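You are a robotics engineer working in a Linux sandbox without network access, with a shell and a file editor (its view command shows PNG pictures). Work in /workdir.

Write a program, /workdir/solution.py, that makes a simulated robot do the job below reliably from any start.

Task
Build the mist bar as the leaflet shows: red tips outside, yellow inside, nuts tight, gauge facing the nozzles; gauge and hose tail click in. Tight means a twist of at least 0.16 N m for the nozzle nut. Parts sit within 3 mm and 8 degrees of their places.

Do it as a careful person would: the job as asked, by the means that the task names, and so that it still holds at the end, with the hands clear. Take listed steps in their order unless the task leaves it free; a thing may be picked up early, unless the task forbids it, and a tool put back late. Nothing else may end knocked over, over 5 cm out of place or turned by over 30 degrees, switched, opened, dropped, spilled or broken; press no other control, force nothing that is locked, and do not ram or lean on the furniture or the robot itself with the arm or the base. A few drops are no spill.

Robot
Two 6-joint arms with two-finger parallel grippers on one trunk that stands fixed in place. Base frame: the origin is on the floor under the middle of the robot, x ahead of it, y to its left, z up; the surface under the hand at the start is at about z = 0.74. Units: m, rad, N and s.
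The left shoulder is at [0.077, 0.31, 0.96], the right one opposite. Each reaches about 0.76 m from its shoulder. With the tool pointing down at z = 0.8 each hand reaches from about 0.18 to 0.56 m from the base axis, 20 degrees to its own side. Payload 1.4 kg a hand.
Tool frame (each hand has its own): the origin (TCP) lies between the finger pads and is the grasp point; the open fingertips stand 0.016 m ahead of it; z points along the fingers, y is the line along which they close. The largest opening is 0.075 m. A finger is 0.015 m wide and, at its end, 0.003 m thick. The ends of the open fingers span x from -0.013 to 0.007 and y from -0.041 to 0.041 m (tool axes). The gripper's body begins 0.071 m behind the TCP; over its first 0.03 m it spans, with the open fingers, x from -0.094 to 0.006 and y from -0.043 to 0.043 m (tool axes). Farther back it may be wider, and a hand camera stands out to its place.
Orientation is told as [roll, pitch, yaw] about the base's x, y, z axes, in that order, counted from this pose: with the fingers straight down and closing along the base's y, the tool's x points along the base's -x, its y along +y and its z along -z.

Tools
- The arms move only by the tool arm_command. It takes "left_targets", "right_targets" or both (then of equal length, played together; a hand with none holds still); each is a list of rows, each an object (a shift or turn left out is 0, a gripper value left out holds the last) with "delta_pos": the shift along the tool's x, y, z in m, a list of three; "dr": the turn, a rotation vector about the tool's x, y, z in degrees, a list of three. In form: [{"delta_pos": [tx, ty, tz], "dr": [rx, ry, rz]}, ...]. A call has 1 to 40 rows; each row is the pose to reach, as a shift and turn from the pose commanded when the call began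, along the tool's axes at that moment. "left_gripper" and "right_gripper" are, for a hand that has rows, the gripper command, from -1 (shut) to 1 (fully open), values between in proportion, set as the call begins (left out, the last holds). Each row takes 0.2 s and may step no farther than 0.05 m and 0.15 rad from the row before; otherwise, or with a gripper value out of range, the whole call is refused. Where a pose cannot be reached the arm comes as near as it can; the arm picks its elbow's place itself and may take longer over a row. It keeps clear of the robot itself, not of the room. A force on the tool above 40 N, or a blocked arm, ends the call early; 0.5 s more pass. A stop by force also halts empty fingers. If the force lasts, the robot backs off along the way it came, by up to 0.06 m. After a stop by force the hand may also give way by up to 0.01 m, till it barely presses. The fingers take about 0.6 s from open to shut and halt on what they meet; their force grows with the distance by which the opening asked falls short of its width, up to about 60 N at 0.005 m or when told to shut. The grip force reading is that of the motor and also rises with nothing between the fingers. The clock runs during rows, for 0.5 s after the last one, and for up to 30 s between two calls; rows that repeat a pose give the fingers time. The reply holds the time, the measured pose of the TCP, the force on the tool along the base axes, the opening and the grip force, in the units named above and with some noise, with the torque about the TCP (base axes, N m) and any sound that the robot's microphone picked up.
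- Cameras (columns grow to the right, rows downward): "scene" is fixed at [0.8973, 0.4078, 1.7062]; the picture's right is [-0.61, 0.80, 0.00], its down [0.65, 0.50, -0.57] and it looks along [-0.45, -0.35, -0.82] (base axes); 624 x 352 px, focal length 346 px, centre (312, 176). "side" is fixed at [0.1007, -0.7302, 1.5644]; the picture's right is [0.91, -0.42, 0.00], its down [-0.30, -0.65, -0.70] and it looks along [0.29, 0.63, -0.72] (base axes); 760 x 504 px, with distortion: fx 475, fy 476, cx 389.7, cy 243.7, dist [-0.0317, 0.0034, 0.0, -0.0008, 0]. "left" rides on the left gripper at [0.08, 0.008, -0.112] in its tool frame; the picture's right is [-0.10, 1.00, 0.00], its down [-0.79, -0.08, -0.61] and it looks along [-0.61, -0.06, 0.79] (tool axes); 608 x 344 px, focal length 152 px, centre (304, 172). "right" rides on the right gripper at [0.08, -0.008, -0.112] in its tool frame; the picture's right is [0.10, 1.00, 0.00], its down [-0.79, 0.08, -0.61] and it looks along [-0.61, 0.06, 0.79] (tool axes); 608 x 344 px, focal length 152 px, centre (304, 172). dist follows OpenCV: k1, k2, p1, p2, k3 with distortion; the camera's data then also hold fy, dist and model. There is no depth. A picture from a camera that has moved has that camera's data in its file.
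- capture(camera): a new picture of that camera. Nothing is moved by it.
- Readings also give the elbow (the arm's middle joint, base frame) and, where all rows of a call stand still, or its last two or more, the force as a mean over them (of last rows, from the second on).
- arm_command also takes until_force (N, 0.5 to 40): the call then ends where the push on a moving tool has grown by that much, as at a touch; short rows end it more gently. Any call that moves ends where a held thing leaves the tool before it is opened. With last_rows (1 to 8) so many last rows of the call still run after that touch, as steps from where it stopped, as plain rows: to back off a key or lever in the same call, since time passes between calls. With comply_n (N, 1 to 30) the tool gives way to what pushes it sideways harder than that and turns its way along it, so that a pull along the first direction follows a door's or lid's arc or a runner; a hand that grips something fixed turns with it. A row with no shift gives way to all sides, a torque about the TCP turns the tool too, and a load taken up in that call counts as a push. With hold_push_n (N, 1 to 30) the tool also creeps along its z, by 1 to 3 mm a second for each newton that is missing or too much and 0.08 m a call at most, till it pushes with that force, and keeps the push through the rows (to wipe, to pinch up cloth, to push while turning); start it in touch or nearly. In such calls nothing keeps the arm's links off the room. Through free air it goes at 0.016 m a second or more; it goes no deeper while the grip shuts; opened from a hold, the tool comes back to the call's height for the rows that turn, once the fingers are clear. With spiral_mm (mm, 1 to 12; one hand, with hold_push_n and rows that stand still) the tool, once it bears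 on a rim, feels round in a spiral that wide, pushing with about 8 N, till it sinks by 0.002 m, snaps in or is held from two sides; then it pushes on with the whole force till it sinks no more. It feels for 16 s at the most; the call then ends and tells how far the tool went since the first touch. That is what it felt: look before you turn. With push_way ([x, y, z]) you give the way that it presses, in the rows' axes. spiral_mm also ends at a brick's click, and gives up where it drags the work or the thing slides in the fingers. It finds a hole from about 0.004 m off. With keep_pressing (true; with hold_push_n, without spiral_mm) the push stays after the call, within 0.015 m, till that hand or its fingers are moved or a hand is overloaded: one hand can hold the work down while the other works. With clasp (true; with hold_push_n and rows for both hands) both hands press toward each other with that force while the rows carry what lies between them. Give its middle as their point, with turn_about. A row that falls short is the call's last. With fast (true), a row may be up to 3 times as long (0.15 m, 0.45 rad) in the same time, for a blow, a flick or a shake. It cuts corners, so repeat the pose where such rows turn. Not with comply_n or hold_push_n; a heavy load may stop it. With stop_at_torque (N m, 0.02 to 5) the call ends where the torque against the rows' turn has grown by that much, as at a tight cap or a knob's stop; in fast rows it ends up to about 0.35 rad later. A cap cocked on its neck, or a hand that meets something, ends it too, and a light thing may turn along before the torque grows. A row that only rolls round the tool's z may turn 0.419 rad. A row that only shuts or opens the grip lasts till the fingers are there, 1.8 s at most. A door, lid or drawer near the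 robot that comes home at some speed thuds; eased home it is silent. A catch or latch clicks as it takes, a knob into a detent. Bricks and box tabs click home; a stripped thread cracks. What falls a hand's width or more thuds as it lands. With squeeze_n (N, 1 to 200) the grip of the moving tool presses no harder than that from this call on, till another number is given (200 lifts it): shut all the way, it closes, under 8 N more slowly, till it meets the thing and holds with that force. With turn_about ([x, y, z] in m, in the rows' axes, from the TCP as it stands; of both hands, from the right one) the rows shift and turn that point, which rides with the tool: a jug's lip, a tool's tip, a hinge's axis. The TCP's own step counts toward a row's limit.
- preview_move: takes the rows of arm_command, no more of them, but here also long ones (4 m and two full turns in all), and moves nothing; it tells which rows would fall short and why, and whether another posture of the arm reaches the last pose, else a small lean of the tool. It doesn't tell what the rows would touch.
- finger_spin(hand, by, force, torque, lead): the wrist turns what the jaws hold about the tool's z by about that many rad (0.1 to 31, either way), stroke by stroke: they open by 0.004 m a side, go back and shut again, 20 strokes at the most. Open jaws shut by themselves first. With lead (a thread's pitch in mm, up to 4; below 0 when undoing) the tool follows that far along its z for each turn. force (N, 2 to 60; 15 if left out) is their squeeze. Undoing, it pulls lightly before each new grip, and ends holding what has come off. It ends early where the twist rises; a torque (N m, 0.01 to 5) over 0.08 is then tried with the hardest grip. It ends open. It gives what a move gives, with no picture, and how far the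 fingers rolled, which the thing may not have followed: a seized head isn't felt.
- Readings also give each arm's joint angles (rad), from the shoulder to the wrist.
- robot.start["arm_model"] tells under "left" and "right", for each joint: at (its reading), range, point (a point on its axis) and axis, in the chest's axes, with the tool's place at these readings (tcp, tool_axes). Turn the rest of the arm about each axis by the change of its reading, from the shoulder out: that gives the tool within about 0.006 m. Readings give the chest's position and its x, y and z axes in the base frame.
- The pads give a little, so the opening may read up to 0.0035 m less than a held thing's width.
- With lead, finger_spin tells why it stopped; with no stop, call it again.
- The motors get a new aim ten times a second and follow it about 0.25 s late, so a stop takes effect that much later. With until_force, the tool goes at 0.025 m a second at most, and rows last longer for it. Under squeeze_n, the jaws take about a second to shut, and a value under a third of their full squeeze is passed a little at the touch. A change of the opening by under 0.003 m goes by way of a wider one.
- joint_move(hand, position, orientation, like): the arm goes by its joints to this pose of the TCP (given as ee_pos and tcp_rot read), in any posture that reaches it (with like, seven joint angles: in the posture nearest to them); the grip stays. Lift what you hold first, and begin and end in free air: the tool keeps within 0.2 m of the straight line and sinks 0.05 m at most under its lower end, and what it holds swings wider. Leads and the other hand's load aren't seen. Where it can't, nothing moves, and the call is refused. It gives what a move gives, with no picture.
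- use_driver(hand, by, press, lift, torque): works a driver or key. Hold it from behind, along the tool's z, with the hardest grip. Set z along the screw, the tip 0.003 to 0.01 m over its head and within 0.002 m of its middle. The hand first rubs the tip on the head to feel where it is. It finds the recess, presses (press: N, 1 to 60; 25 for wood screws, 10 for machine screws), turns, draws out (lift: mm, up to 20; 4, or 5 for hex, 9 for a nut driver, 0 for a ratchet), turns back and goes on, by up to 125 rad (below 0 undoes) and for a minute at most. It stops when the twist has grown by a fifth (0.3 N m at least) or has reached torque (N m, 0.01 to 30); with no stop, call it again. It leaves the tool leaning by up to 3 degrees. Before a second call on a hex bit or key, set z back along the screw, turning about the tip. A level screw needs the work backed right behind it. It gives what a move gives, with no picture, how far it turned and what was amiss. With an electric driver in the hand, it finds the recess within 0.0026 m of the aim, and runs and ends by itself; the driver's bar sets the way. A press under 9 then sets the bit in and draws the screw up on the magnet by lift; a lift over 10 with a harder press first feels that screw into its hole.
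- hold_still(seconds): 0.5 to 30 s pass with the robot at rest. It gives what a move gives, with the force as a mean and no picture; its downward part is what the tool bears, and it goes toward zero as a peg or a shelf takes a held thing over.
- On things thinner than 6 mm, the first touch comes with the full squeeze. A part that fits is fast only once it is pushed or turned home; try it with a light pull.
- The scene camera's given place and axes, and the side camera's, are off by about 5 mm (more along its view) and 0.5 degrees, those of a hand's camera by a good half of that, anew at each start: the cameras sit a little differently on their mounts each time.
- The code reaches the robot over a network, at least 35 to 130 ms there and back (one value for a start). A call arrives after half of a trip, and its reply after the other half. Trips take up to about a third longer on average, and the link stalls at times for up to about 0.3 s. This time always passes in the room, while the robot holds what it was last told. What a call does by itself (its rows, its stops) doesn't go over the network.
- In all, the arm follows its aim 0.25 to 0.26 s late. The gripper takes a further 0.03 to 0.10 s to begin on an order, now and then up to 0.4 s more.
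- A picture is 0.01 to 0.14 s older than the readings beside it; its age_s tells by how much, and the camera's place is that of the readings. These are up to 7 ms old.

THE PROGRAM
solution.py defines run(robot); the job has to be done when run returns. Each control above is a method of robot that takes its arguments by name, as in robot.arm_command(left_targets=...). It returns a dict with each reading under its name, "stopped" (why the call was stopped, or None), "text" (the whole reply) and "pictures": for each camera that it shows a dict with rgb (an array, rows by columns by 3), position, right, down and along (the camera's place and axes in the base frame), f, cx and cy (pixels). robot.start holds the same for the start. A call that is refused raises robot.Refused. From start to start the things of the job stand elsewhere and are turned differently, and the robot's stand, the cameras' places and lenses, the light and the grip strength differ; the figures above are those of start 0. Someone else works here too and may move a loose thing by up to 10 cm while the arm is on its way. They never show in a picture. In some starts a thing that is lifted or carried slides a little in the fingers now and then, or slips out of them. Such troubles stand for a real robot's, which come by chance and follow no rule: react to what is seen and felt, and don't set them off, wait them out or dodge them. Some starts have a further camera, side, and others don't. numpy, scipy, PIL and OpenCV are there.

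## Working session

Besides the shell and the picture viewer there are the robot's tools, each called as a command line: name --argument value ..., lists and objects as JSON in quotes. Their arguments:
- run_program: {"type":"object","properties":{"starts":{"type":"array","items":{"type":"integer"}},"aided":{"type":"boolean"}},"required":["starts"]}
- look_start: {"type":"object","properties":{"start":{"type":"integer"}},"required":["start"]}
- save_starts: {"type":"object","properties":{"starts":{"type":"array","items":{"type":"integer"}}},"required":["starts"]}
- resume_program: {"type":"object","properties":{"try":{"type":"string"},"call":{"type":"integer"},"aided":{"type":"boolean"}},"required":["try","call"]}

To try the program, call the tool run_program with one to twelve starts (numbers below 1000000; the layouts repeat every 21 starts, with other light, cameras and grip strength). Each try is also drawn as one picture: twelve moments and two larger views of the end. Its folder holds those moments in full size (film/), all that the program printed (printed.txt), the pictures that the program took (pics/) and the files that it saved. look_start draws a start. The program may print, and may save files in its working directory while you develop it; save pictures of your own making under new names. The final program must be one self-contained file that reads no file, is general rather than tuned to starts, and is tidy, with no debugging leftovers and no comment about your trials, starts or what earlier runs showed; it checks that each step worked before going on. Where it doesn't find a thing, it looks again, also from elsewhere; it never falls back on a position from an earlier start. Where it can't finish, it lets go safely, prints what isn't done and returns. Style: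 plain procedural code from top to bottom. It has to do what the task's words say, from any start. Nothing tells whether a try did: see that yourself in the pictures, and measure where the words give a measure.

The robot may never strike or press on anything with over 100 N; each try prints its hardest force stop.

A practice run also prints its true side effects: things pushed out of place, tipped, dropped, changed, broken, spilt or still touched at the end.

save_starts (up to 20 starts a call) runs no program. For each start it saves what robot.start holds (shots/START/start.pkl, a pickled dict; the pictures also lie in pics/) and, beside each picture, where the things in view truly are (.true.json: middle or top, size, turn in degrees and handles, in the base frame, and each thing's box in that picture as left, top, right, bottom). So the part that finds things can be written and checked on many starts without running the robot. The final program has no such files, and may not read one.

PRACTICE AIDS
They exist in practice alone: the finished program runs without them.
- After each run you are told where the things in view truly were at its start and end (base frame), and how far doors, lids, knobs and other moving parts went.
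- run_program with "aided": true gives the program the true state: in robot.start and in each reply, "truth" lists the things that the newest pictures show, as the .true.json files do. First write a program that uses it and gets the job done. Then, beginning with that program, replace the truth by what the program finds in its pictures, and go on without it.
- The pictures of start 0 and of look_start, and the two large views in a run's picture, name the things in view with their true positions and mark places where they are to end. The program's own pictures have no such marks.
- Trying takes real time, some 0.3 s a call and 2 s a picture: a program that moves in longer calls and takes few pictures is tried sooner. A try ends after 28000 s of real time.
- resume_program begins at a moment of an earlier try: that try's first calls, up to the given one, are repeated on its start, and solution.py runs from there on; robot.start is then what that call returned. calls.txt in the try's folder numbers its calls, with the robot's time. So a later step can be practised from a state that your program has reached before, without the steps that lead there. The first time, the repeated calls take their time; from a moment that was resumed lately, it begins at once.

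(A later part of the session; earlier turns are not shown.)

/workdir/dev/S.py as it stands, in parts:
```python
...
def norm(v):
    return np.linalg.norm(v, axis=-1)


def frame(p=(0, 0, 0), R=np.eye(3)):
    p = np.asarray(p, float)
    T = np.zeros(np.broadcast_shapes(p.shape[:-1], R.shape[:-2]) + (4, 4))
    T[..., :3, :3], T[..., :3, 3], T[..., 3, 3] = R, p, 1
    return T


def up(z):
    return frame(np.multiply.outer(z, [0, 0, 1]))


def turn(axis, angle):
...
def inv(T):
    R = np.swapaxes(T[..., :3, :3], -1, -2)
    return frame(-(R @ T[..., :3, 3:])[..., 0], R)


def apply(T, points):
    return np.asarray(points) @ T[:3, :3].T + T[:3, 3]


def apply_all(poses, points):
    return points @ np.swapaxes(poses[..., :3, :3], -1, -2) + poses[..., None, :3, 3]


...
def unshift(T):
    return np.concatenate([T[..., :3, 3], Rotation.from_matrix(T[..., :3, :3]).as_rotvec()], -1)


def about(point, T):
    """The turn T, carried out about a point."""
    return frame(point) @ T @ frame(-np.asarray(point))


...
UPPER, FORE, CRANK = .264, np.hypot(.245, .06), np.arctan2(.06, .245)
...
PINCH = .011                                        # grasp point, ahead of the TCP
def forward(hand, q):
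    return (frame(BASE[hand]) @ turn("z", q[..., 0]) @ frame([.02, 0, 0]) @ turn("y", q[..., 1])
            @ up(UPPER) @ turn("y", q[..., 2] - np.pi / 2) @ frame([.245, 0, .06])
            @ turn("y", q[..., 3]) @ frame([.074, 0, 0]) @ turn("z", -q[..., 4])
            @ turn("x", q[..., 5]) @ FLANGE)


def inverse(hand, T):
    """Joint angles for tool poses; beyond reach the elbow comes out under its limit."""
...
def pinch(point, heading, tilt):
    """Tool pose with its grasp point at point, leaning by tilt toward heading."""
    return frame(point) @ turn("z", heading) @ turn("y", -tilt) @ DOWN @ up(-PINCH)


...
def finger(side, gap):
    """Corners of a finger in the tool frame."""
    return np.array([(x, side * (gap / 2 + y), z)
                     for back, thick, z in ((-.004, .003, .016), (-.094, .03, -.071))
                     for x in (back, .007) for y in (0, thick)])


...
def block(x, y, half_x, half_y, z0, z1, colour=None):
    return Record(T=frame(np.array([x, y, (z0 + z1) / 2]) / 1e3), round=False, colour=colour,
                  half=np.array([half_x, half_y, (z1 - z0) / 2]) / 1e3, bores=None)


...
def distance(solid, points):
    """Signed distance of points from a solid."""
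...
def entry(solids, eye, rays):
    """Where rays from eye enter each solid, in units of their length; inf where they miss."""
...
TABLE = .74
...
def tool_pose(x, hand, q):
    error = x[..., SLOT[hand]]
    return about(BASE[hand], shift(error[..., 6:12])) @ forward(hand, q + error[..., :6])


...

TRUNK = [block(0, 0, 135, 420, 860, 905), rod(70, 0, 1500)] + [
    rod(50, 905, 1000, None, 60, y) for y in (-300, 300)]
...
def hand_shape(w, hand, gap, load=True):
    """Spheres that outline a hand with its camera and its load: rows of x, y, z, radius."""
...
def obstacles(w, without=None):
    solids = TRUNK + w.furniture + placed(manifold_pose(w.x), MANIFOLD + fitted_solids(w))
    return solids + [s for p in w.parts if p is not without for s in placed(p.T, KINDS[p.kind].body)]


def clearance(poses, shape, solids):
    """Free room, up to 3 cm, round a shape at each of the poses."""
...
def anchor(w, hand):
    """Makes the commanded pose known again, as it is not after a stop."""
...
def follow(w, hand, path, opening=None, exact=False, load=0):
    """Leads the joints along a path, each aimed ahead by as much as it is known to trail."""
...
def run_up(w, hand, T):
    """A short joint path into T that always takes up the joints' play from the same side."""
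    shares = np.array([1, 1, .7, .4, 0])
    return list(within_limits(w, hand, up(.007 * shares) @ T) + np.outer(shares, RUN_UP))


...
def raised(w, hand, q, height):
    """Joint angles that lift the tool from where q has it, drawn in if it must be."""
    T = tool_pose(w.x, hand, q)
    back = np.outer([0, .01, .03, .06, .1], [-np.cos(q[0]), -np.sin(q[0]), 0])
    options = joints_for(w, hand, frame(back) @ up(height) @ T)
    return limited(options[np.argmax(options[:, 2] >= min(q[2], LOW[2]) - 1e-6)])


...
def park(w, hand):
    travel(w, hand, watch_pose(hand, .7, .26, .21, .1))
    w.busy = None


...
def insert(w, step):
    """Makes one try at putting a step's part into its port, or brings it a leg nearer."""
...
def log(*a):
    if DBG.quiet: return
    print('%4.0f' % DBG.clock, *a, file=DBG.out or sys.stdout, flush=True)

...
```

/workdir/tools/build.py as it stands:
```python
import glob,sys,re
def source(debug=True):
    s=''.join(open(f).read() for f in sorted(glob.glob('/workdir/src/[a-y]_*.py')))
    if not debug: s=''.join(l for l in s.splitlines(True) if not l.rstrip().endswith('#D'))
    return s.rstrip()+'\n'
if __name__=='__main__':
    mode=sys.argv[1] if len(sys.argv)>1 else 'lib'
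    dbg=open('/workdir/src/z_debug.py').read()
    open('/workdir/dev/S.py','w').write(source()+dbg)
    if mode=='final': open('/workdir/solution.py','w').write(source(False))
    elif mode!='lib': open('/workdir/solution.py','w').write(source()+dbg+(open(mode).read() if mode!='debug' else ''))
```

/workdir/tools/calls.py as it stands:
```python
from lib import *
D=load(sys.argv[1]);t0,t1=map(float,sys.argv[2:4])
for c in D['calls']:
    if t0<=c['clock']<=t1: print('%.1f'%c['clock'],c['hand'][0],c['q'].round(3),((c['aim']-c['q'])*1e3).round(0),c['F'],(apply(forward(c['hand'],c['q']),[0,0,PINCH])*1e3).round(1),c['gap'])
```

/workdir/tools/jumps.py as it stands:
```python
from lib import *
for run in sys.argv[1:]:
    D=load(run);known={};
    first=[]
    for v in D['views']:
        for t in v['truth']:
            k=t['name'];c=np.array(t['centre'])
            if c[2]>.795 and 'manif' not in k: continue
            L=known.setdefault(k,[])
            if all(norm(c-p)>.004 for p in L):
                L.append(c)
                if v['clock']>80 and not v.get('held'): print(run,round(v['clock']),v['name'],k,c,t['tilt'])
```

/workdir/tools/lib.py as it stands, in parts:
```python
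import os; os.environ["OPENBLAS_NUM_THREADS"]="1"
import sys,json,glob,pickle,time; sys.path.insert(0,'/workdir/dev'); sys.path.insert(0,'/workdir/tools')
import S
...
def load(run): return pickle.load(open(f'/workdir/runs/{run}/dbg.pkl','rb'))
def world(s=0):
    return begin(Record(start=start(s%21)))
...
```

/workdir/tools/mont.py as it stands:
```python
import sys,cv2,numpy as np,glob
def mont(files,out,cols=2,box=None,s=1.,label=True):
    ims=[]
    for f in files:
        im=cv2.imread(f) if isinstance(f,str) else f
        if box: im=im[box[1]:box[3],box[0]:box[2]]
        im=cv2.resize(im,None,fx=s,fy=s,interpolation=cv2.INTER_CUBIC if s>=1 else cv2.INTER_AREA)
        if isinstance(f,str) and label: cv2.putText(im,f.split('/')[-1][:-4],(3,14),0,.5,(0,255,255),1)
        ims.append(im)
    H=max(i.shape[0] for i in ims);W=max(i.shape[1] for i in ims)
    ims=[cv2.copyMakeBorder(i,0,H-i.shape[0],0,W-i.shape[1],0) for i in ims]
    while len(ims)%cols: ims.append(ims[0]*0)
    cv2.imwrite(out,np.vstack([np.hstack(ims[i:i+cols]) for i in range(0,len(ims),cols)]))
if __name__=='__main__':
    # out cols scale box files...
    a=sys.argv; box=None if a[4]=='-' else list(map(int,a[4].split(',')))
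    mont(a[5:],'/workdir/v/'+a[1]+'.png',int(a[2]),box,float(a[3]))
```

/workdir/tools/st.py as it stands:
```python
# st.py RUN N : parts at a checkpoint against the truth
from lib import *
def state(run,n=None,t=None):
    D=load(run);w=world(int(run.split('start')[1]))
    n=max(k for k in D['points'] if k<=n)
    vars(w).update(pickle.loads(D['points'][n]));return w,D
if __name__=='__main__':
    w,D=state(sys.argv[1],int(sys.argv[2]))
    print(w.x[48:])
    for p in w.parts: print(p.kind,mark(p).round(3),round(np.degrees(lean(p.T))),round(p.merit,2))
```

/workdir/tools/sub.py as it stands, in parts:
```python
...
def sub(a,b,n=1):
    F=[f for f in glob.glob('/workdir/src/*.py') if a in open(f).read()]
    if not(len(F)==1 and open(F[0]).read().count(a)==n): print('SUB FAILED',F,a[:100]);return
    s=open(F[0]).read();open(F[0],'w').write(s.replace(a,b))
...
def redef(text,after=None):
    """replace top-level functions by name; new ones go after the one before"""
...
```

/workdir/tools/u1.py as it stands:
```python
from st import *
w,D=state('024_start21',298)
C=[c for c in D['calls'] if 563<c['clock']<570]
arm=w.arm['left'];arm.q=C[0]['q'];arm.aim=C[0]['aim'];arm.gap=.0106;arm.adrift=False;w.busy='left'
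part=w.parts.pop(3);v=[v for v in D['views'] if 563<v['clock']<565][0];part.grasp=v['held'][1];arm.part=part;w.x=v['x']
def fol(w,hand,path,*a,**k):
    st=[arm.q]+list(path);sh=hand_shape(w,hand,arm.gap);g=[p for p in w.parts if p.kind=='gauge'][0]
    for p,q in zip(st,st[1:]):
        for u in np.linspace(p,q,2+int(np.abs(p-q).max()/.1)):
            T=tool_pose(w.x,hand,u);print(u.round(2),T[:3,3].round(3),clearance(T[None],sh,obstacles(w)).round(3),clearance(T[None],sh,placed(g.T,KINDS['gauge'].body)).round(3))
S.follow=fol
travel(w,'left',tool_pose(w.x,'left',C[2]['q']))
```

View /workdir/runs/024_start21/film/06_471s.png

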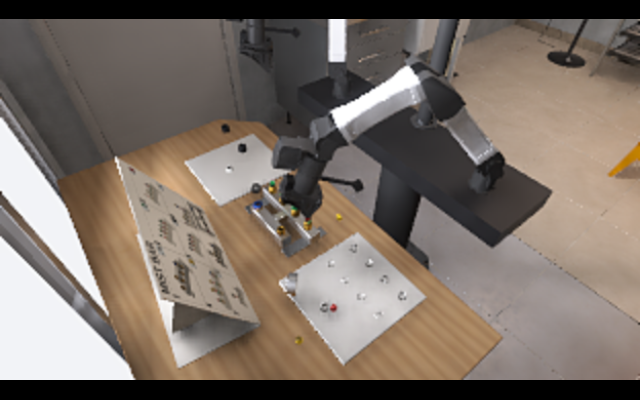

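```bash
cd /workdir; cat > tools/tr.py <<'E'
# tr.py RUN t0 t1 word : changes of the truth
from lib import *
D=load(sys.argv[1]);t0,t1=map(float,sys.argv[2:4]);last=None
for i,v in enumerate(D['views']):
    if t0<=v['clock']<=t1:
        s=' | '.join('%s %s'%(t['centre'],t['tilt']) for t in v['truth'] if sys.argv[4] in t['name'])
        if s!=last: print(i,round(v['clock']),v['name'][:8],v['camera'][0],s)
        last=s
E
python tools/tr.py 024_start21 470 700 red | tail -12;python tools/tr.py 024_start21 470 700 gauge; echo; python tools/tr.py 024_start24 500 830 red | tail -14
```

```text
84 471 regard l [0.577, 0.3, 0.757] 0 | [0.492, 0.084, 0.824] 1
85 476 seen_sea l [0.577, 0.3, 0.757] 0 | [0.492, 0.084, 0.824] 0
93 512 regard l [0.574, 0.3, 0.774] 1 | [0.492, 0.084, 0.824] 0
94 517 regard l [0.495, -0.087, 0.836] 0 | [0.492, 0.084, 0.824] 0
95 527 regard l [0.495, -0.089, 0.824] 0 | [0.492, 0.084, 0.824] 0
126 672 regard l [0.495, -0.089, 0.824] 0 | [0.547, 0.12, 0.748] 103
127 686 regard l [0.495, -0.089, 0.824] 0 | [0.545, 0.125, 0.748] 103
84 471 regard l [0.631, 0.211, 0.787] 0
105 572 regard l [0.649, 0.106, 0.751] 90

95 506 take l [0.38, 0.054, 0.749] 0 | [0.604, 0.399, 0.757] 0
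112 573 regard l [0.38, 0.054, 0.749] 0 | [0.598, 0.399, 0.769] 2
113 577 regard l [0.38, 0.054, 0.749] 0 | [0.495, 0.176, 0.829] 3
114 589 regard l [0.38, 0.054, 0.749] 0 | [0.496, 0.175, 0.824] 3
115 594 seen_sea l [0.38, 0.054, 0.749] 0 | [0.497, 0.175, 0.824] 0
122 625 regard l [0.379, 0.053, 0.749] 1 | [0.497, 0.175, 0.824] 0
123 628 regard l [0.373, 0.058, 0.768] 2 | [0.497, 0.175, 0.824] 0
124 632 regard l [0.494, 0.003, 0.835] 1 | [0.497, 0.175, 0.824] 0
125 644 regard l [0.495, 0.001, 0.824] 1 | [0.497, 0.175, 0.824] 0
126 648 seen_sea l [0.496, 0.001, 0.824] 0 | [0.497, 0.175, 0.824] 0
160 811 regard l [0.496, 0.001, 0.824] 0 | [0.442, 0.042, 0.748] 103
```

```bash
cd /workdir; W=130 tools/g 024_start24 740 830 "STEP|route|dip|foot|set down|bring"; python tools/calls.py 024_start24 800 812; echo; python tools/tr.py 024_start27 900 1430 red | tail -3;  W=130 tools/g 024_start27 1350 1430 "STEP|route|dip|foot|set down|bring"; python tools/tr.py 024_start32 900 1520 red | tail -3;  W=130 tools/g 024_start32 1440 1520 "STEP|route|dip|foot|set down|bring"
```

```text
 741 bring cost 1.5
 749 dip aim [-0. 0. 7.] foot [-0.8 1. 11.3] TRUE [-0.8 -0.7 11.] tilt 5 yaw 168.0
 760 foot 0 [-0.5 0.2 0.4] in 0.91 TRUE [0.3 -0.7 1.] tilt 6 yaw 168.0
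 770 STEP 8 nut call 446
 770 route nut left tilt 40 cost 0.7 1.1 slant 0.0 
 780 route nut left tilt 40 cost 0.3 0.7 slant 0.0 
 807 bring cost 0.4
 811 dip aim [-0.1 -0. 22.] foot [-0.5 -0.8 26.1] TRUE [1.2 -0.9 26.] tilt 0 yaw 55.0
 820 foot 0 [-3.1 0.8 7.6] in 0.93 TRUE [0.2 -2.9 7.] tilt 1 yaw 55.0
802.3 l [-0.748  1.176  0.94   0.319  0.121  0.044] [  1.   1.   7. -10.  -4.  -4.] [-0.3, 0.7, 0.2] [ 510.7 -145.3  766.8] 0.0322
804.0 l [-0.748  1.176  0.941  0.319  0.121  0.043] [ 1.  1.  7. -9. -4. -3.] [-2.4, 2.5, 0.5] [ 510.8 -145.3  766.8] 0.0279
805.4 l [-0.748  1.176  0.94   0.319  0.12   0.043] [  1.   1.   8. -10.  -3.  -2.] [-1.3, -0.1, -0.7] [ 510.9 -145.3  766.8] 0.0272
806.8 l [-0.748  1.154  0.927  0.386  0.12   0.042] [  5. -21.  -8.   5.  -3.  -1.] [2.7, -2.2, -2.0] [ 506.1 -140.3  776.7] 0.0272
811.0 l [-0.277  0.38   2.024  0.037  0.005 -0.079] [ -4.   2.   9. -11. -11.  -7.] [1.7, -0.3, -0.2] [497.  171.3 843.6] 0.0272

176 1214 regard r [0.493, 0.074, 0.824] 0 | [0.5, -0.1, 0.824] 0
181 1360 seen_sea r [0.493, 0.073, 0.824] 0 | [0.5, -0.1, 0.824] 0
189 1404 regard r [0.493, 0.073, 0.824] 0 | [0.529, -0.039, 0.748] 103
1371 STEP 11 nut call 742
1371 route nut right tilt 20 cost 0.2 0.2 slant 0.0 
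1382 route nut right tilt 20 cost 0.0 0.1 slant 0.0 
1400 bring cost 0.3
1404 dip aim [-0.1 -0. 22.] foot [-1.7 -1.4 23.9] TRUE [1.2 -1.2 24.] tilt 0 yaw -121.0
1413 foot 0 [-0. -0.2 5.1] in 0.99 TRUE [-0.7 -0.1 5.] tilt 0 yaw -120.0
204 1288 regard r [0.495, 0.282, 0.824] 0 | [0.494, 0.109, 0.824] 0
218 1497 regard l [0.495, 0.282, 0.824] 0 | [0.455, 0.144, 0.748] 103
219 1507 regard l [0.494, 0.282, 0.824] 0 | [0.455, 0.144, 0.748] 103
1467 STEP 11 nut call 750
1467 route nut left tilt 40 cost 0.5 1.0 slant 0.0 
1477 route nut left tilt 40 cost 0.4 0.9 slant 0.0 
1493 bring cost 0.4
1497 dip aim [0. 0. 22.] foot [-1.1 1.6 25.3] TRUE [-2. -0.9 25.] tilt 0 yaw -144.0
1507 foot 0 [-0.5 0.2 5.4] in 1.00 TRUE [0.1 -0.8 5.] tilt 0 yaw -144.0
```

```bash
cd /workdir; for r in 22 23 25 28 31 34; do echo == $r; tools/g 024_start$r 0 3000 "NOT|GONE|LOST|BLOCK|TIGHT|!|MISSING|SLID|MOVED|foot [1-9]|VIA" "snap" | cut -c1-100 | head -14; done; python tools/jumps.py 024_start24 024_start32 | head -20
```

```text
== 22
 67 cal right 0.62 401 [6434.6 -3867.8 8.1 24.6 -94.4 -2837.3] MOVED chi 3674
 67 cal right 0.64 421 [6439.3 -3879.1 18.7 64.1 -93.3 -2857.4] MOVED chi 2386
 67 cal scene 0.70 608 [6417.2 -3880.5 8.9 -20.5 -5.3 -2913.1] MOVED chi 1667
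 67 cal side 0.63 890 [6415.6 -3870.9 -7. 4.4 -8.3 -2905.9] MOVED chi 1418
 67 cal scene 0.70 608 [6417.2 -3880.5 8.9 -20.5 -5.3 -2913.1] MOVED chi 1667
 646 NOT TAKEN nut [0.3829 -0.2106 0.7514] False
 716 foot 1 [-1.3 0.5 13.9] in 0.00 TRUE [-0.8 -2.9 15.] tilt 1 yaw 27.0
 727 foot 2 [-3.6 1.2 17.1] in 0.00 TRUE [-1.7 -4.9 18.] tilt 0 yaw 27.0
 750 foot 3 [6.7 -3.3 17.7] in 0.00 TRUE [2.7 5.4 19.] tilt 2 yaw 26.0
1623 route gauge left tilt 56 cost 1.0 8.6 slant 0.0 VIA [0.424 0.198 0.74] 0
1710 held 0.46 0.56 0.85 [0.2 0.1 0.8 6.8] [0.8 -0. 3.4 50.9] 0.049 SLID err [2. 0.6 1.9] tilt 2 yaw
1722 foot 1 [-3.5 2. 13.7] in 0.00 TRUE [-0.4 -5.2 13.5] tilt 2 yaw -94.0
1732 foot 2 [-0.5 1.2 13.8] in 0.00 TRUE [-0.6 -2.2 13.5] tilt 1 yaw -94.0
1746 foot 3 [0. 0.7 14.1] in 0.00 TRUE [-0.6 -2.2 13.5] tilt 0 yaw -93.0
== 23
 68 cal left 0.60 311 [6348.8 -3893.4 16.3 -38.8 -60.6 -2779.] MOVED chi 4182
 68 cal right 0.43 626 [6352.2 -3818.5 -10.4 102.4 -15.3 363.4] MOVED chi 2175
 68 cal right 0.70 734 [6340.9 -3877.1 -11.5 -56.2 74. -2789.6] MOVED chi 1837
 68 cal scene 0.64 649 [6360. -3869.8 -0.4 -7.2 15.8 -2796.4] MOVED chi 1454
 68 cal side 0.56 852 [6357.8 -3872.1 1.5 5.2 -7.8 -2790.2] MOVED chi 1400
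 68 cal right 0.70 734 [6340.9 -3877.1 -11.5 -56.2 74. -2789.6] MOVED chi 1837
 288 held 0.72 0.84 0.75 [-0.1 -0.1 0. 3.] [-0.1 -0.2 0.3 14.9] 0.0165 SLID err [-2. 1.9 1.6] tilt 0
 326 ! left None {'left hand out of reach, approached as far as the arm can': "row 4 (row 4: the arm
 329 NOT TAKEN strainer [0.3296 0.2282 0.7496] False
 341 ! left None {'left hand out of reach, approached as far as the arm can': "row 11 (row 11: the a
 343 NOT TAKEN strainer [0.3283 0.2284 0.7512] False
1452 foot 1 [1.5 0. 1.5] in 0.99 TRUE [0.8 -0.3 1.] tilt 1 yaw 25.0
1478 route gauge left tilt 20 cost 0.0 8.3 slant 0.0 VIA [0.428 0.458 0.74] 0
== 25
 67 cal left 0.60 539 [6345.8 -3947.1 6.7 8.6 -60.7 -2988.8] MOVED chi 2784
 67 cal left 0.67 427 [6337.7 -3955.4 9.6 -43.7 -37.4 -2989.4] MOVED chi 2549
 67 cal left 0.58 599 [6348.4 -3952.1 8.3 -10.3 -52.1 -2985.4] MOVED chi 2378
 67 cal left 0.63 735 [6357.3 -3942.4 2.9 16.8 -43.3 -2988.8] MOVED chi 1757
 67 cal right 0.59 544 [6378.2 -3942.4 14.4 70.2 -20.1 -2905.9] MOVED chi 1549
 67 cal right 0.58 566 [6375.4 -3947.7 -0.1 64.7 -12.3 -2888.4] MOVED chi 1570
 67 cal right 0.59 815 [6365. -3943.3 6.1 47.5 -15.2 -2895.4] MOVED chi 1440
 67 cal scene 0.62 576 [6353.1 -3946.6 4.2 -12.3 1.9 -2943.] MOVED chi 1426
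 67 cal side 0.62 666 [6366. -3949.2 -0.8 -0.8 -1.7 -2941.7] MOVED chi 1411
 67 cal left 0.63 735 [6357.3 -3942.4 2.9 16.8 -43.3 -2988.8] MOVED chi 1757
 328 foot 1 [-1.6 0.9 16.2] in 0.97 TRUE [-1.1 -0.9 15.5] tilt 0 yaw -115.0
 658 GONE nut [0.4563 -0.0981 0.7509] False
1562 foot 1 [3.1 0.1 -0.5] in 1.00 TRUE [-1.1 0.4 -0.] tilt 0 yaw 116.0
1670 foot 1 [-2.1 0.2 14.6] in 0.00 TRUE [-1.9 -5.1 13.5] tilt 2 yaw -95.0
== 28
 67 cal left 0.63 616 [6272.1 -3849. -4.2 -15.1 3.3 2704.3] MOVED chi 1363
 67 cal left 0.63 449 [6272.7 -3863.2 0.7 -5.6 7.5 2703.9] MOVED chi 1361
 67 cal left 0.64 588 [6281.9 -3879.3 5.5 -23.4 15.1 2706.6] MOVED chi 1364
 67 cal left 0.63 720 [6288.1 -3866.6 -1.7 -27.4 12.8 2708.8] MOVED chi 1365
 67 cal right 0.51 569 [6273. -3920. -1.1 9.2 37.4 2668.7] MOVED chi 1955
 67 cal right 0.53 534 [6277. -3893.2 5.8 -45.1 17.7 2672.7] MOVED chi 1412
 67 cal right 0.55 859 [6300.2 -3892.6 5.6 -61.3 6. 2668.9] MOVED chi 1655
 67 cal right 0.52 899 [6298.7 -3912.2 7.6 -38. 22.6 2669.9] MOVED chi 1379
 67 cal scene 0.63 624 [6289. -3886.1 -4.1 16. 24.7 2772.4] MOVED chi 2263
 67 cal side 0.50 679 [6307.5 -3876.7 -12.3 -26. -16. 2785.] MOVED chi 1852
 67 cal left 0.64 588 [6281.9 -3879.3 5.5 -23.4 15.1 2706.6] MOVED chi 1364
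1434 route gauge left tilt 56 cost 0.8 8.6 slant 0.0 VIA [0.384 0.002 0.74] 0
1505 foot 1 [-2.8 1.9 14.6] in 0.00 TRUE [0.6 -6.5 14.5] tilt 1 yaw -130.0
1514 foot 2 [-1.1 -0.5 14.5] in 0.00 TRUE [0.3 -4.2 14.5] tilt 1 yaw -130.0
== 31
 68 cal left 0.64 526 [6420.1 -3940.2 10. -61.3 20.1 -2780.5] MOVED chi 1512
 68 cal left 0.67 695 [6413.3 -3905. -11.1 -62.6 75. -2791.4] MOVED chi 1891
 68 cal left 0.63 651 [6404.7 -3920.9 0.9 -78.6 48.8 -2794.8] MOVED chi 1416
 68 cal left 0.63 814 [6406.1 -3934.9 14.7 -75. 17.5 -2791.3] MOVED chi 1616
 68 cal right 0.43 707 [6408.6 -3914.2 10.1 60.3 -30.1 183.6] MOVED chi 1410
 68 cal side 0.61 633 [6419.8 -3927.7 -1.2 16. -10.6 -2830.5] MOVED chi 1424
 68 cal left 0.67 695 [6413.3 -3905. -11.1 -62.6 75. -2791.4] MOVED chi 1891
 620 TIGHT way left -0.0016 -0.0036
1440 foot 1 [-0.7 -1.8 13.5] in 0.00 TRUE [2.4 -2.6 14.] tilt 1 yaw 49.0
1451 foot 2 [1.6 1. 4.5] in 1.00 TRUE [0.4 0.5 5.] tilt 1 yaw 50.0
1461 route gauge left tilt 15 cost 0.8 8.6 slant 0.0 VIA [0.44 0.51 0.74] 0
1481 route gauge left tilt 15 cost 0.1 7.9 slant 0.0 VIA [0.44 0.51 0.74] 0
1572 foot 1 [0.3 -0.2 12.2] in 0.02 TRUE [0.4 -4.5 14.5] tilt 1 yaw -91.0
1573 held 0.60 0.71 0.76 [-0.5 -0.1 0.1 -5.2] [-1.3 0.3 -0.7 42.3] 0.049 SLID err [5.3 0.3 0.2] tilt
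== 34
 70 cal left 0.70 682 [6560.9 -3852.2 12.9 -33.8 -3.6 142.6] MOVED chi 1696
 70 cal left 0.71 508 [6550.2 -3851.7 12.4 -30.6 22.5 137.5] MOVED chi 1440
 70 cal left 0.71 555 [6538.8 -3837.7 -5.7 3. 51.5 148.5] MOVED chi 2611
 70 cal left 0.67 694 [6538.7 -3841.6 -7. -9.2 52.9 137.1] MOVED chi 2101
 70 cal left 0.69 821 [6543.7 -3845.9 2.4 -25.2 42.2 135.8] MOVED chi 1630
 70 cal left 0.69 877 [6548.9 -3848.4 8.6 -38.7 22.3 132.4] MOVED chi 1436
 70 cal right 0.55 581 [6552.1 -3867.5 4.4 -8.8 -12.3 103.3] MOVED chi 1564
 70 cal right 0.54 446 [6554.4 -3862.3 4.5 1.9 -12.1 104.2] MOVED chi 1497
 70 cal right 0.57 585 [6559.4 -3854.2 9.8 5.7 -25.4 105.4] MOVED chi 1591
 70 cal scene 0.66 558 [6565.1 -3839.8 1.6 -2.2 -8.5 141.3] MOVED chi 1494
 70 cal side 0.64 870 [6559.5 -3843.1 -2.9 -4.6 1. 135.4] MOVED chi 1443
 70 cal left 0.71 508 [6550.2 -3851.7 12.4 -30.6 22.5 137.5] MOVED chi 1440
 256 foot 1 [-0.6 0.5 9.3] in 0.99 TRUE [0.1 0.7 9.5] tilt 2 yaw 8.0
 456 foot 1 [-0.7 -0.3 -0.3] in 1.00 TRUE [0.1 0.7 -0.] tilt 1 yaw -116.0
024_start24 254 look_from_best nozzle strainer [0.364 0.181 0.748] 83
024_start24 961 look_from_best red spray tip [0.409 0.051 0.748] 103
024_start24 1011 look_from_best red spray tip [0.358 0.069 0.747] 103
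024_start24 1148 look_from_best red spray tip [0.376 0.151 0.747] 103
024_start24 1294 look_from_best red spray tip [0.397 0.166 0.747] 103
024_start32 478 look_from_best nozzle nut [0.44  0.166 0.751] 0
```

```bash
cd /workdir; cat > tools/g <<'E'
#!/bin/bash
# g RUN t0 t1 pattern exclude
awk -v a=$2 -v b=$3 '$1>=a && $1<=b' /workdir/runs/$1/out.txt | grep -E "${4:-.}" | grep -v -E "${5:-zzzz}" | grep -v -E "${CAL:- cal }" | sed 's/  */ /g; s/\[ /[/g; s/ \]/]/g; s/ man \[.*//' | cut -c1-${W:-130}
E
cat tools/sub.py; W=400 tools/g 024_start23 320 330 "!"; cat tools/takes.py; for r in 20 83 104; do echo == $r; tools/g 023_start$r 150 1000 "route|gap|NOT|GONE|LOST|set down|take [2-5]" | head -16; done
```

```text
import glob,re
def sub(a,b,n=1):
    F=[f for f in glob.glob('/workdir/src/*.py') if a in open(f).read()]
    if not(len(F)==1 and open(F[0]).read().count(a)==n): print('SUB FAILED',F,a[:100]);return
    s=open(F[0]).read();open(F[0],'w').write(s.replace(a,b))
def _pat(name): return re.compile(r'^def %s\(.*?(?=\n\n\n\S|\n*\Z)'%name,re.S|re.M)
def redef(text,after=None):
    """replace top-level functions by name; new ones go after the one before"""
    for body in re.split(r'\n(?=def )','\n'+text.strip('\n'))[1:]:
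        name=re.match(r'def (\w+)',body)[1];body=body.rstrip('\n')
        for n in (name,after):
            F=[f for f in sorted(glob.glob('/workdir/src/*.py')) if _pat(n).search(open(f).read())]
            if F:
                s=open(F[0]).read();open(F[0],'w').write(_pat(n).sub(lambda m:body if n==name else m[0]+'\n\n\n'+body,s,1));break
        else: print('REDEF FAILED',name)
        after=name
def drop(name):
    for f in glob.glob('/workdir/src/*.py'):
        s=open(f).read();m=_pat(name).search(s)
        if m: open(f,'w').write(s[:m.start()]+s[m.end():].lstrip('\n'))
 326 ! left None {'left hand out of reach, approached as far as the arm can': "row 4 (row 4: the arm would meet the robot's body; short by 0.004 m and 0.07 rad)"} [1.3, 1.0, 1.9]
import sys,re,glob
pat=sys.argv[1]
for r in sys.argv[2:]:
  for f in sorted(glob.glob('runs/%s*/out.txt'%r)):
    L=open(f).read().splitlines(); route=None
    for i,l in enumerate(L):
        if ' route ' in l: route=l
        if ' gap ' in l and route and re.search(pat,route):
            c=lambda s: re.sub(r' +',' ',s).replace('[ ','[').replace(' ]',']')
            held=next((x for x in L[i:i+5] if ' held ' in x),'')
            ref=[re.findall(r'\[.*?\]',x)[0] for x in L[i-9:i] if 'refine' in x][-1:]
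            tk=[x for x in L[i-9:i] if ' take ' in x][-1:]
            m=re.search(r'tilt (-?\d+).*slant (\S+)',route)
            print(f.split('/')[1].replace('_start','/'),l.split()[0],'t',m[1] if m else '?','s',m[2] if m else '',re.findall(r'tilt (\d+)',tk[0]) if tk else '',c(' '.join(ref)),c(l.split('gap')[1]),'|',c(' '.join(re.findall(r'held \S+|\[.*?\]',held)[:2])))
== 20
 185 route yellow tip left tilt 64 cost 25.0 26.9 slant 0.9 
 226 route yellow tip left tilt 62 cost 21.0 22.8 slant 0.9 
 237 take 2 [3.7 -0.1 -3.6] err [3.5 -0.4 3.9] tilt 0 yaw 124.0
 246 take 3 [-0.9 -0. -2.1] err [3.5 -0.5 4.5] tilt 0 yaw 124.0
 255 take 4 [-0.8 0.1 -1.6] err [3.5 -0.3 4.7] tilt 0 yaw 124.0
 261 gap 0.0 26.9 [1.4 -4.1 19.2] 
 264 NOT TAKEN yellow tip [0.8044 0.4264 0.7537] False
 264 route yellow tip left tilt 66 cost 23.4 25.6 slant 0.9 
 276 route yellow tip left tilt 64 cost 22.6 24.6 slant 0.9 
 286 take 2 [0.7 1.4 -1.5] err [3. 0.6 4.] tilt 0 yaw 124.0
 294 take 3 [-0.8 -0. -2.1] err [3.3 0.6 4.2] tilt 0 yaw 124.0
 303 take 4 [-1.1 0.2 -2.] err [3.2 0.7 5.2] tilt 0 yaw 124.0
 309 gap 0.0 41.3 [1.1 -4.4 18.3] 
 311 NOT TAKEN yellow tip [0.8022 0.4344 0.7542] False
 311 route yellow tip left tilt 66 cost 24.2 26.4 slant 0.9 
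 331 GONE yellow tip [0.7916 0.4568 0.7525] False
== 83
 174 route yellow tip left tilt 64 cost 23.9 25.9 slant 0.9 
 211 route yellow tip left tilt 64 cost 19.8 21.7 slant 0.8 
 226 take 2 [-0.3 0.2 -0.5] err [3.3 0.2 3.] tilt 0 yaw 124.0
 232 gap 0.0 41.9 [2. -3.8 20.2] 
 235 NOT TAKEN yellow tip [0.7993 0.4302 0.752] False
 235 route yellow tip left tilt 66 cost 23.8 25.9 slant 0.9 
 243 route yellow tip left tilt 66 cost 24.6 26.8 slant 0.9 
 253 take 2 [-2.1 -0.7 -8.2] err [4. -0.8 2.7] tilt 0 yaw 122.0
 255 take 3 [-2.4 -0.9 -6.7] err [3.9 -1.2 3.] tilt 0 yaw 122.0
 256 take 4 [1.1 0.3 -0.6] err [4.1 -0.9 3.1] tilt 0 yaw 122.0
 264 take 5 [-0.4 0.4 -0.4] err [4. -0.8 3.7] tilt 0 yaw 122.0
 270 gap 0.0 0.1 [2.6 -4.4 21.1] 
 273 NOT TAKEN yellow tip [0.799 0.4372 0.7527] False
 273 route yellow tip left tilt 66 cost 25.0 27.2 slant 0.9 
 281 NOT TAKEN yellow tip [0.8017 0.4429 0.7512] True
== 104
 179 route yellow tip left tilt 60 cost 14.6 16.2 slant 0.65 
 217 route yellow tip left tilt 66 cost 23.4 25.6 slant 0.9 
 227 take 2 [-1. 1.3 -5.] err [3.1 -0.8 3.7] tilt 0 yaw 124.0
 236 take 3 [-0.3 1.2 -1.1] err [3.4 -0.4 4.5] tilt 0 yaw 124.0
 242 gap 0.0 22.1 [-2.1 -5.2 11.4] 
 246 NOT TAKEN yellow tip [0.8016 0.4307 0.7535] False
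 246 route yellow tip left tilt 66 cost 23.4 25.6 slant 0.9 
 254 route yellow tip left tilt 62 cost 20.2 22.0 slant 0.8 
 263 take 2 [-0.8 0.8 -2.] err [3. -0.5 3.9] tilt 0 yaw 123.0
 272 take 3 [-0.6 -0.1 -1.8] err [3.1 -0.7 3.7] tilt 0 yaw 123.0
 281 take 4 [-0.7 -0.3 -1.6] err [3.1 -0.9 3.5] tilt 0 yaw 123.0
 287 gap 0.0183 6.3 [1.3 -2.6 16.8] ASKEW
 305 set down err [-7.3 -2.1 0.] tilt 0 yaw 58.0
```

```bash
cd /workdir; cat dev/m_env.py; ls runs | head -40 | tr '\n' ' '; grep -l "env\|touch" runs/00*/out.txt runs/00*/printed.txt 2>/dev/null | head
```

```text
def run(robot):
    w = begin(Spy(robot)); h = 'right'; arm = w.arm[h]
    try:
        for hand in HANDS: park(w, hand)
        survey(w)
        shape = hand_shape(w, h, .01)
        for tilt, roll in ((.3, 0), (.9, 0), (1.1, 0), (1.3, 0), (1.2, .6), (1.2, -.6), (1.25, 1.)):
            P = np.array([watch_pose(h, s, r, .0, tilt) @ turn('z', roll) for s in np.arange(-.3, .9, .04) for r in np.arange(.4, .7, .02)])
            P = up(TABLE - (apply_all(P, shape[:, :3])[..., 2] - shape[:, 3]).min(1)) @ P
            P = np.array([up(surface(w, apply(T, shape[np.argmin(apply(T, shape[:, :3])[:, 2] - shape[:, 3]), :3])) - TABLE) @ T for T in P])
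            P = P[leeway(joints_for(w, h, P)) > .1]
            low = np.argmin(apply(P[0], shape[:, :3])[:, 2] - shape[:, 3]); sol = [s for s in obstacles(w) if not any(np.allclose(s.T, b.T) for b in w.boards)]
            def score(T):
                p = apply(T, shape[:, :3]); c = np.unravel_index(norm(GRID - p[low]).argmin(), w.table.shape)
                return min([w.table[c] - .02] + [(distance(s, p) - shape[:, 3]).min() for s in sol] + [abs((np.abs(apply(inv(b.T), p[low])) - b.half)[:2].max()) for b in w.boards])
            T = max(P, key=score); travel(w, h, up(.015) @ T, .01); Z = []
            for z in np.arange(.01, -.026, -.005):
                ok = follow(w, h, vertical(w, h, T, z + .005, z, .003)); p = apply(tool(w, h), shape[low, :3]); Z.append(round((p[2] - shape[low, 3] - surface(w, p)) * 1e3, 1))
                if not ok: break
            print(tilt, roll, 'room %.3f' % score(T), shape[low], np.array(Z), w.reply[h + '_ft_force']); rise(w, h, .05)
        for k, c in enumerate(('scene', 'side')):
            if c in w.fixed: cv2.imwrite(c + '.png', robot.capture(camera=c)['pictures'][c]['rgb'][..., ::-1])
        travel(w, h, watch_pose(h, .4, .68, .1, 1.), .01); q = arm.q.copy()
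        for bend in (.4, .3, .2, .15, .1, .07, .045):
            d = CRANK + bend - q[2]; q = q + [0, -d / 2, d, -d / 2, 0, 0]; ok = follow(w, h, [q], exact=True)
            print(bend, ok, (arm.q - q).round(3), round(norm((tool(w, h)[:3, 3] - BASE[h])[:2]), 4))
            if not ok: anchor(w, h)
    except Exception: traceback.print_exc(file=sys.stdout)
    dump()
003_start0 004_start0 005_start0 005_start1 005_start3 006_start3 007_start0 007_start1 007_start3 008_start0 008_start3 009_start0 010_start0 010_start1 010_start3 011_start0 011_start10 011_start12 011_start14 011_start16 011_start17 011_start2 011_start20 011_start3 011_start5 011_start8 011_start9 012_start1 012_start14 013_start1 013_start14 013_start15 014_start14 015_start1 015_start14 015_start15 015_start3 016_start1 016_start14 016_start3 runs/007_start1/out.txt
```

```bash
cd /workdir; tools/g 024_start23 300 420 "route|NOT|set down|STEP"; python tools/calls.py 024_start23 321 327; python tools/calls.py 024_start23 340 342; grep -h "out of reach" runs/0[12]*/out.txt | sed 's/.*(row [0-9]*: //; s/; short.*//' | sort | uniq -c
```

```text
 314 STEP 2 strainer call 142
 314 route strainer left tilt -40 cost 3.9 6.7 slant 0.0 
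 324 route strainer left tilt -40 cost 2.6 5.4 slant 0.0 
 329 NOT TAKEN strainer [0.3296 0.2282 0.7496] False
 329 STEP 2 strainer call 150
 329 route strainer left tilt -60 cost 1.6 6.4 slant 0.0 
 337 route strainer left tilt -35 cost 3.3 5.7 slant 0.0 
 343 NOT TAKEN strainer [0.3283 0.2284 0.7512] False
 343 STEP 2 strainer call 159
 343 route strainer left tilt 25 cost 0.0 0.2 slant 0.0 
 353 route strainer left tilt 25 cost 0.0 0.2 slant 0.0 
 390 STEP 3 strainer call 190
 390 route strainer left tilt -60 cost 1.5 6.3 slant 0.0 
 400 route strainer left tilt -60 cost 2.0 6.8 slant 0.0 
323.6 l [-0.27   0.018  2.743 -0.318  0.018 -0.021] [-2. 12.  2. -4. -3. -2.] [0.1, 0.1, 2.2] [347.5 216.1 798. ] 0.0326
326.0 l [-0.384  0.028  2.84  -0.433 -0.227 -0.319] [-39.  62.  36. -96. -82. -90.] [1.3, 1.0, 1.9] [331.5 218.9 787.1] 0.0326
340.7 l [-0.391 -0.07   2.823 -0.316 -0.187 -0.18 ] [ -98.  181.  110. -340. -239. -305.] [0.9, 1.5, -0.3] [327.1 217.1 801. ] 0.0326
      3 the arm would meet the robot's body
```

```bash
cd /workdir; cat > tools/u2.py <<'E'
from st import *
w=world(2);sh=hand_shape(w,'left',.03)
for q in ([-0.384,0.028,2.84,-0.433,-0.227,-0.319],[-0.391,-0.07,2.823,-0.316,-0.187,-0.18],[-0.27,0.018,2.743,-0.318,0.018,-0.021]):
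    P=apply(forward('left',np.array(q)),sh[:,:3])
    print(P[-1],[( (distance(s,P)-sh[:,3]).min().round(3),(distance(s,P)-sh[:,3]).argmin()-len(sh)) for s in TRUNK])
m=[]
for r in glob.glob('/workdir/runs/024*'):
    for c in load(r.split('/')[-1])['calls']:
        sh=hand_shape(w,c['hand'],.03)[-1:];P=apply(forward(c['hand'],c['q']),sh[:,:3]);m.append(((distance(TRUNK[0],P)-sh[:,3]).min(),*P[0],r[-2:],c['clock']))
for x in sorted(m)[:40:3]: print(np.round(x[:4],3),x[4:])
E
python tools/u2.py; grep -l "out of reach" runs/0[12]*/out.txt
```

```text
[0.1767 0.2281 0.8262] [(np.float64(0.036), np.int64(-1)), (np.float64(0.201), np.int64(-1)), (np.float64(0.468), np.int64(-6)), (np.float64(0.099), np.int64(-1))]
[0.1755 0.2446 0.8425] [(np.float64(0.026), np.int64(-1)), (np.float64(0.213), np.int64(-1)), (np.float64(0.467), np.int64(-6)), (np.float64(0.082), np.int64(-1))]
[0.2024 0.2652 0.8431] [(np.float64(0.051), np.int64(-1)), (np.float64(0.246), np.int64(-1)), (np.float64(0.485), np.int64(-91)), (np.float64(0.097), np.int64(-1))]
[0.023 0.176 0.246 0.868] ('23', 343.3)
[0.026 0.175 0.245 0.842] ('23', 342.1)
[0.042 0.195 0.22  0.863] ('23', 404.0)
[0.047 0.196 0.216 0.838] ('23', 407.9)
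[0.047 0.196 0.216 0.838] ('23', 412.6)
[0.048 0.201 0.307 0.877] ('28', 284.9)
[0.048 0.2   0.307 0.851] ('28', 280.3)
[ 0.049  0.202 -0.127  0.865] ('27', 377.6)
[0.051 0.202 0.265 0.843] ('23', 323.6)
[ 0.056  0.209 -0.125  0.886] ('28', 617.8)
[0.06  0.213 0.269 0.853] ('28', 437.2)
[0.063 0.192 0.26  0.802] ('24', 741.2)
[0.065 0.212 0.269 0.827] ('28', 435.8)
[0.066 0.219 0.25  0.875] ('32', 485.4)
runs/018_start9/out.txt
runs/024_start23/out.txt
```

```bash
cd /workdir; cp -r src /tmp/src_024; cat > /tmp/e.py <<'E'
import sys; sys.path.insert(0,'/workdir/tools')
from sub import *
sub("block(0, 0, 135, 420, 860, 905)","block(0, 0, 163, 420, 780, 905)")
redef('''
def glide(hand, stops):
    """Joint rows through the stops, gathering speed and slowing down gently between them."""
    rows = []
    for a, b in zip(stops, stops[1:]):
        T = forward(hand, np.linspace(a, b, 9))
        steps = unshift(inv(T[:-1]) @ T[1:])
        length = 8 * max(norm(steps[:, :3]).max(), .3 * norm(steps[:, 3:]).max())
        count = int(max(42 * length + 1, 18 * np.sqrt(length)))
        rows += list(a + np.outer(np.sin(np.linspace(0, np.pi / 2, count + 1)[1:]) ** 2, b - a))
    return rows


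def travel(w, hand, T, opening=None):
    """Takes a hand up, across at the lowest level that has ample room, and down to the pose T."""
    arm = w.arm[hand]
    if w.busy not in (None, hand):
        park(w, w.busy)
    w.busy = hand
    if arm.adrift:
        anchor(w, hand)
    ending, solids = run_up(w, hand, T), obstacles(w)
    shape, ways = hand_shape(w, hand, max(arm.gap, opening or 0)), []
    ends = np.array([arm.q, ending[0]])
    poses = tool_pose(w.x, hand, ends)
    need = min(.024, .5 * norm(np.diff(apply_all(poses, shape[:, :3]), axis=0)[..., :2]).max())
    for level in poses[:, 2, 3].min() + np.array([0, .02, .04, .06, .08, .1, .125, .15, .2]):
        a, b = (raised(w, hand, q, max(0, level - z)) for q, z in zip(ends, poses[:, 2, 3]))
        tucked = np.r_[(a[0] + b[0]) / 2, 0, 1.7, .9, 0, 0]
        for way in ([a, b], [a, tucked, b])[:1 + (len(ways) > 5)]:
            across, lifting, lowering = (
                clearance(tool_pose(w.x, hand, np.vstack(
                    [np.linspace(p, q, int(np.abs(p - q).max() / .025) + 2) for p, q in zip(leg, leg[1:])])),
                    shape, solids) for leg in (way, [ends[0], a], [ends[1], b]))
            lack = min(across.min() - need, 0) + sum(
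                2 * min(leg.min() - min(leg[0] - .002, .016), 0) for leg in (lifting, lowering))
            ways.append((lack, way))
        lack, way = max(ways, key=lambda entry: entry[0])
        if lack == 0:
            break
    if lack < -.008: log("   TIGHT way", hand, round(lack, 4), round(need, 4))  #D
    return follow(w, hand, glide(hand, [arm.q, *way, ending[0]]) + ending[1:], opening, exact=True)
''', 'raised')
E
python /tmp/e.py; python tools/build.py; python tools/u1.py | awk 'NR%2'
```

```text
[0.03 1.23 0.81 0.46 0.04 0.01] [0.683 0.314 0.785] [0.017] [0.017]
[0.03 1.22 0.79 0.49 0.04 0.01] [0.684 0.314 0.794] [0.027] [0.027]
[0.03 1.21 0.71 0.58 0.04 0.01] [0.687 0.314 0.819] [0.03] [0.03]
[0.03 1.19 0.62 0.69 0.04 0.01] [0.687 0.314 0.85 ] [0.03] [0.03]
[0.03 1.18 0.54 0.77 0.04 0.01] [0.684 0.314 0.875] [0.03] [0.03]
[0.03 1.18 0.51 0.81 0.04 0.01] [0.683 0.314 0.885] [0.03] [0.03]
[0.02 1.17 0.53 0.8  0.04 0.01] [0.683 0.31  0.885] [0.03] [0.03]
[0.   1.15 0.56 0.79 0.04 0.01] [0.681 0.298 0.886] [0.03] [0.03]
[-0.03  1.12  0.62  0.77  0.03  0.01] [0.677 0.28  0.887] [0.03] [0.03]
[-0.06  1.07  0.7   0.73  0.03  0.  ] [0.67  0.256 0.889] [0.03] [0.03]
[-0.11  1.02  0.79  0.7   0.03 -0.  ] [0.66  0.228 0.89 ] [0.03] [0.03]
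[-0.14  0.99  0.84  0.68  0.03 -0.  ] [0.653 0.212 0.891] [0.03] [0.03]
[-0.16  0.96  0.9   0.66  0.03 -0.  ] [0.646 0.197 0.892] [0.03] [0.03]
[-0.22  0.9   1.01  0.61  0.02 -0.01] [0.628 0.166 0.892] [0.03] [0.03]
[-0.25  0.86  1.07  0.59  0.02 -0.01] [0.617 0.151 0.892] [0.03] [0.03]
[-0.28  0.83  1.13  0.57  0.02 -0.01] [0.606 0.136 0.892] [0.03] [0.03]
[-0.34  0.77  1.24  0.52  0.02 -0.02] [0.582 0.11  0.892] [0.03] [0.03]
[-0.36  0.74  1.29  0.5   0.02 -0.02] [0.57  0.098 0.891] [0.03] [0.03]
[-0.39  0.71  1.34  0.48  0.01 -0.02] [0.558 0.087 0.891] [0.03] [0.03]
[-0.44  0.65  1.44  0.44  0.01 -0.02] [0.534 0.07  0.889] [0.03] [0.03]
[-0.47  0.61  1.52  0.41  0.01 -0.03] [0.514 0.057 0.888] [0.03] [0.03]
[-0.5   0.58  1.57  0.39  0.01 -0.03] [0.498 0.048 0.886] [0.03] [0.03]
[-0.52  0.55  1.61  0.38  0.01 -0.03] [0.489 0.043 0.885] [0.03] [0.03]
[-0.53  0.55  1.62  0.37  0.01 -0.03] [0.485 0.041 0.885] [0.03] [0.03]
[-0.53  0.57  1.65  0.33  0.01 -0.03] [0.485 0.041 0.871] [0.025] [0.03]
[-0.53  0.59  1.67  0.28  0.01 -0.03] [0.485 0.041 0.858] [0.012] [0.03]
[-0.53  0.59  1.67  0.28  0.01 -0.03] [0.485 0.041 0.858] [0.012] [0.03]
[-0.53  0.59  1.68  0.27  0.   -0.04] [0.484 0.04  0.855] [0.01] [0.03]
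[-0.54  0.6   1.68  0.27 -0.   -0.04] [0.484 0.039 0.853] [0.008] [0.03]
```

```bash
cd /workdir; cat runs/007_start1/printed.txt | cut -c1-150 | tail -18; cat > tools/u3.py <<'E'
from st import *
w=world(20);h='left'
for gap,low in ((.018,0),(.011,.008)):
  sh=hand_shape(w,h,gap);F=np.vstack([finger(s,gap)[:4] for s in (-1,1)])
  for bend in (.215,.12):
    out=[]
    for al in (10,20,25,30,35,38,41,45):
        best=(0,)
        hd,t,s=(a.ravel() for a in np.meshgrid(np.arange(-.5,.5,.04),np.radians(np.arange(52,72,.5)),np.arange(0,1.1,.02)))
        P=pinch([0,0,0],hd,t)@up(-.0015)@about([.0055,0,PINCH],turn('z',s));k=np.abs(np.abs(P[:,2,1])-np.sin(np.radians(al)))<.01
        P,hd,t,s=P[k],hd[k],t[k],s[k];P=up(TABLE+low-apply_all(P,F)[...,2].min(1))@P
        b=sh[sh[:,2]<-.01];k=(apply_all(P,b[:,:3])[...,2]-b[:,3]).min(1)>TABLE
        P,hd,t,s=P[k],hd[k],t[k],s[k]
        for r in np.arange(.69,.78,.001):
            ok=inverse(h,frame([.06+r,.3,0])@P)[:,2]>CRANK+bend
            if ok.any(): i=ok.argmax();best='%d: %.3f h%.2f t%.0f s%.2f'%(al,r,hd[i],np.degrees(t[i]),s[i])
        out.append(best)
    print(gap,bend,*out,sep=' | ')
E
python tools/u3.py
```

```text
0.018 | 0.215 | 10: 0.713 h-0.18 t54 s0.22 | 20: 0.725 h-0.14 t58 s0.42 | 25: 0.732 h-0.18 t60 s0.52 | 30: 0.737 h-0.22 t61 s0.62 | 35: 0.743 h-0.26 t63 s0.70 | 38: 0.747 h-0.26 t64 s0.76 | 41: 0.750 h-0.26 t66 s0.82 | 45: 0.755 h-0.26 t68 s0.88
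0.018 | 0.12 | 10: 0.715 h-0.18 t54 s0.22 | 20: 0.727 h-0.18 t58 s0.42 | 25: 0.734 h-0.18 t60 s0.52 | 30: 0.739 h-0.26 t61 s0.62 | 35: 0.745 h-0.26 t63 s0.70 | 38: 0.749 h-0.26 t64 s0.76 | 41: 0.752 h-0.26 t66 s0.82 | 45: 0.757 h-0.26 t68 s0.88
0.011 | 0.215 | 10: 0.721 h-0.14 t57 s0.22 | 20: 0.730 h-0.22 t60 s0.42 | 25: 0.737 h-0.18 t62 s0.50 | 30: 0.743 h-0.22 t64 s0.60 | 35: 0.747 h-0.22 t64 s0.70 | 38: 0.751 h-0.26 t66 s0.74 | 41: 0.754 h-0.22 t68 s0.80 | 45: 0.757 h-0.26 t69 s0.86
0.011 | 0.12 | 10: 0.723 h-0.14 t57 s0.20 | 20: 0.732 h-0.22 t60 s0.42 | 25: 0.739 h-0.18 t62 s0.50 | 30: 0.745 h-0.22 t64 s0.60 | 35: 0.749 h-0.22 t64 s0.70 | 38: 0.753 h-0.26 t66 s0.74 | 41: 0.756 h-0.22 t68 s0.80 | 45: 0.760 h-0.22 t70 s0.86
```

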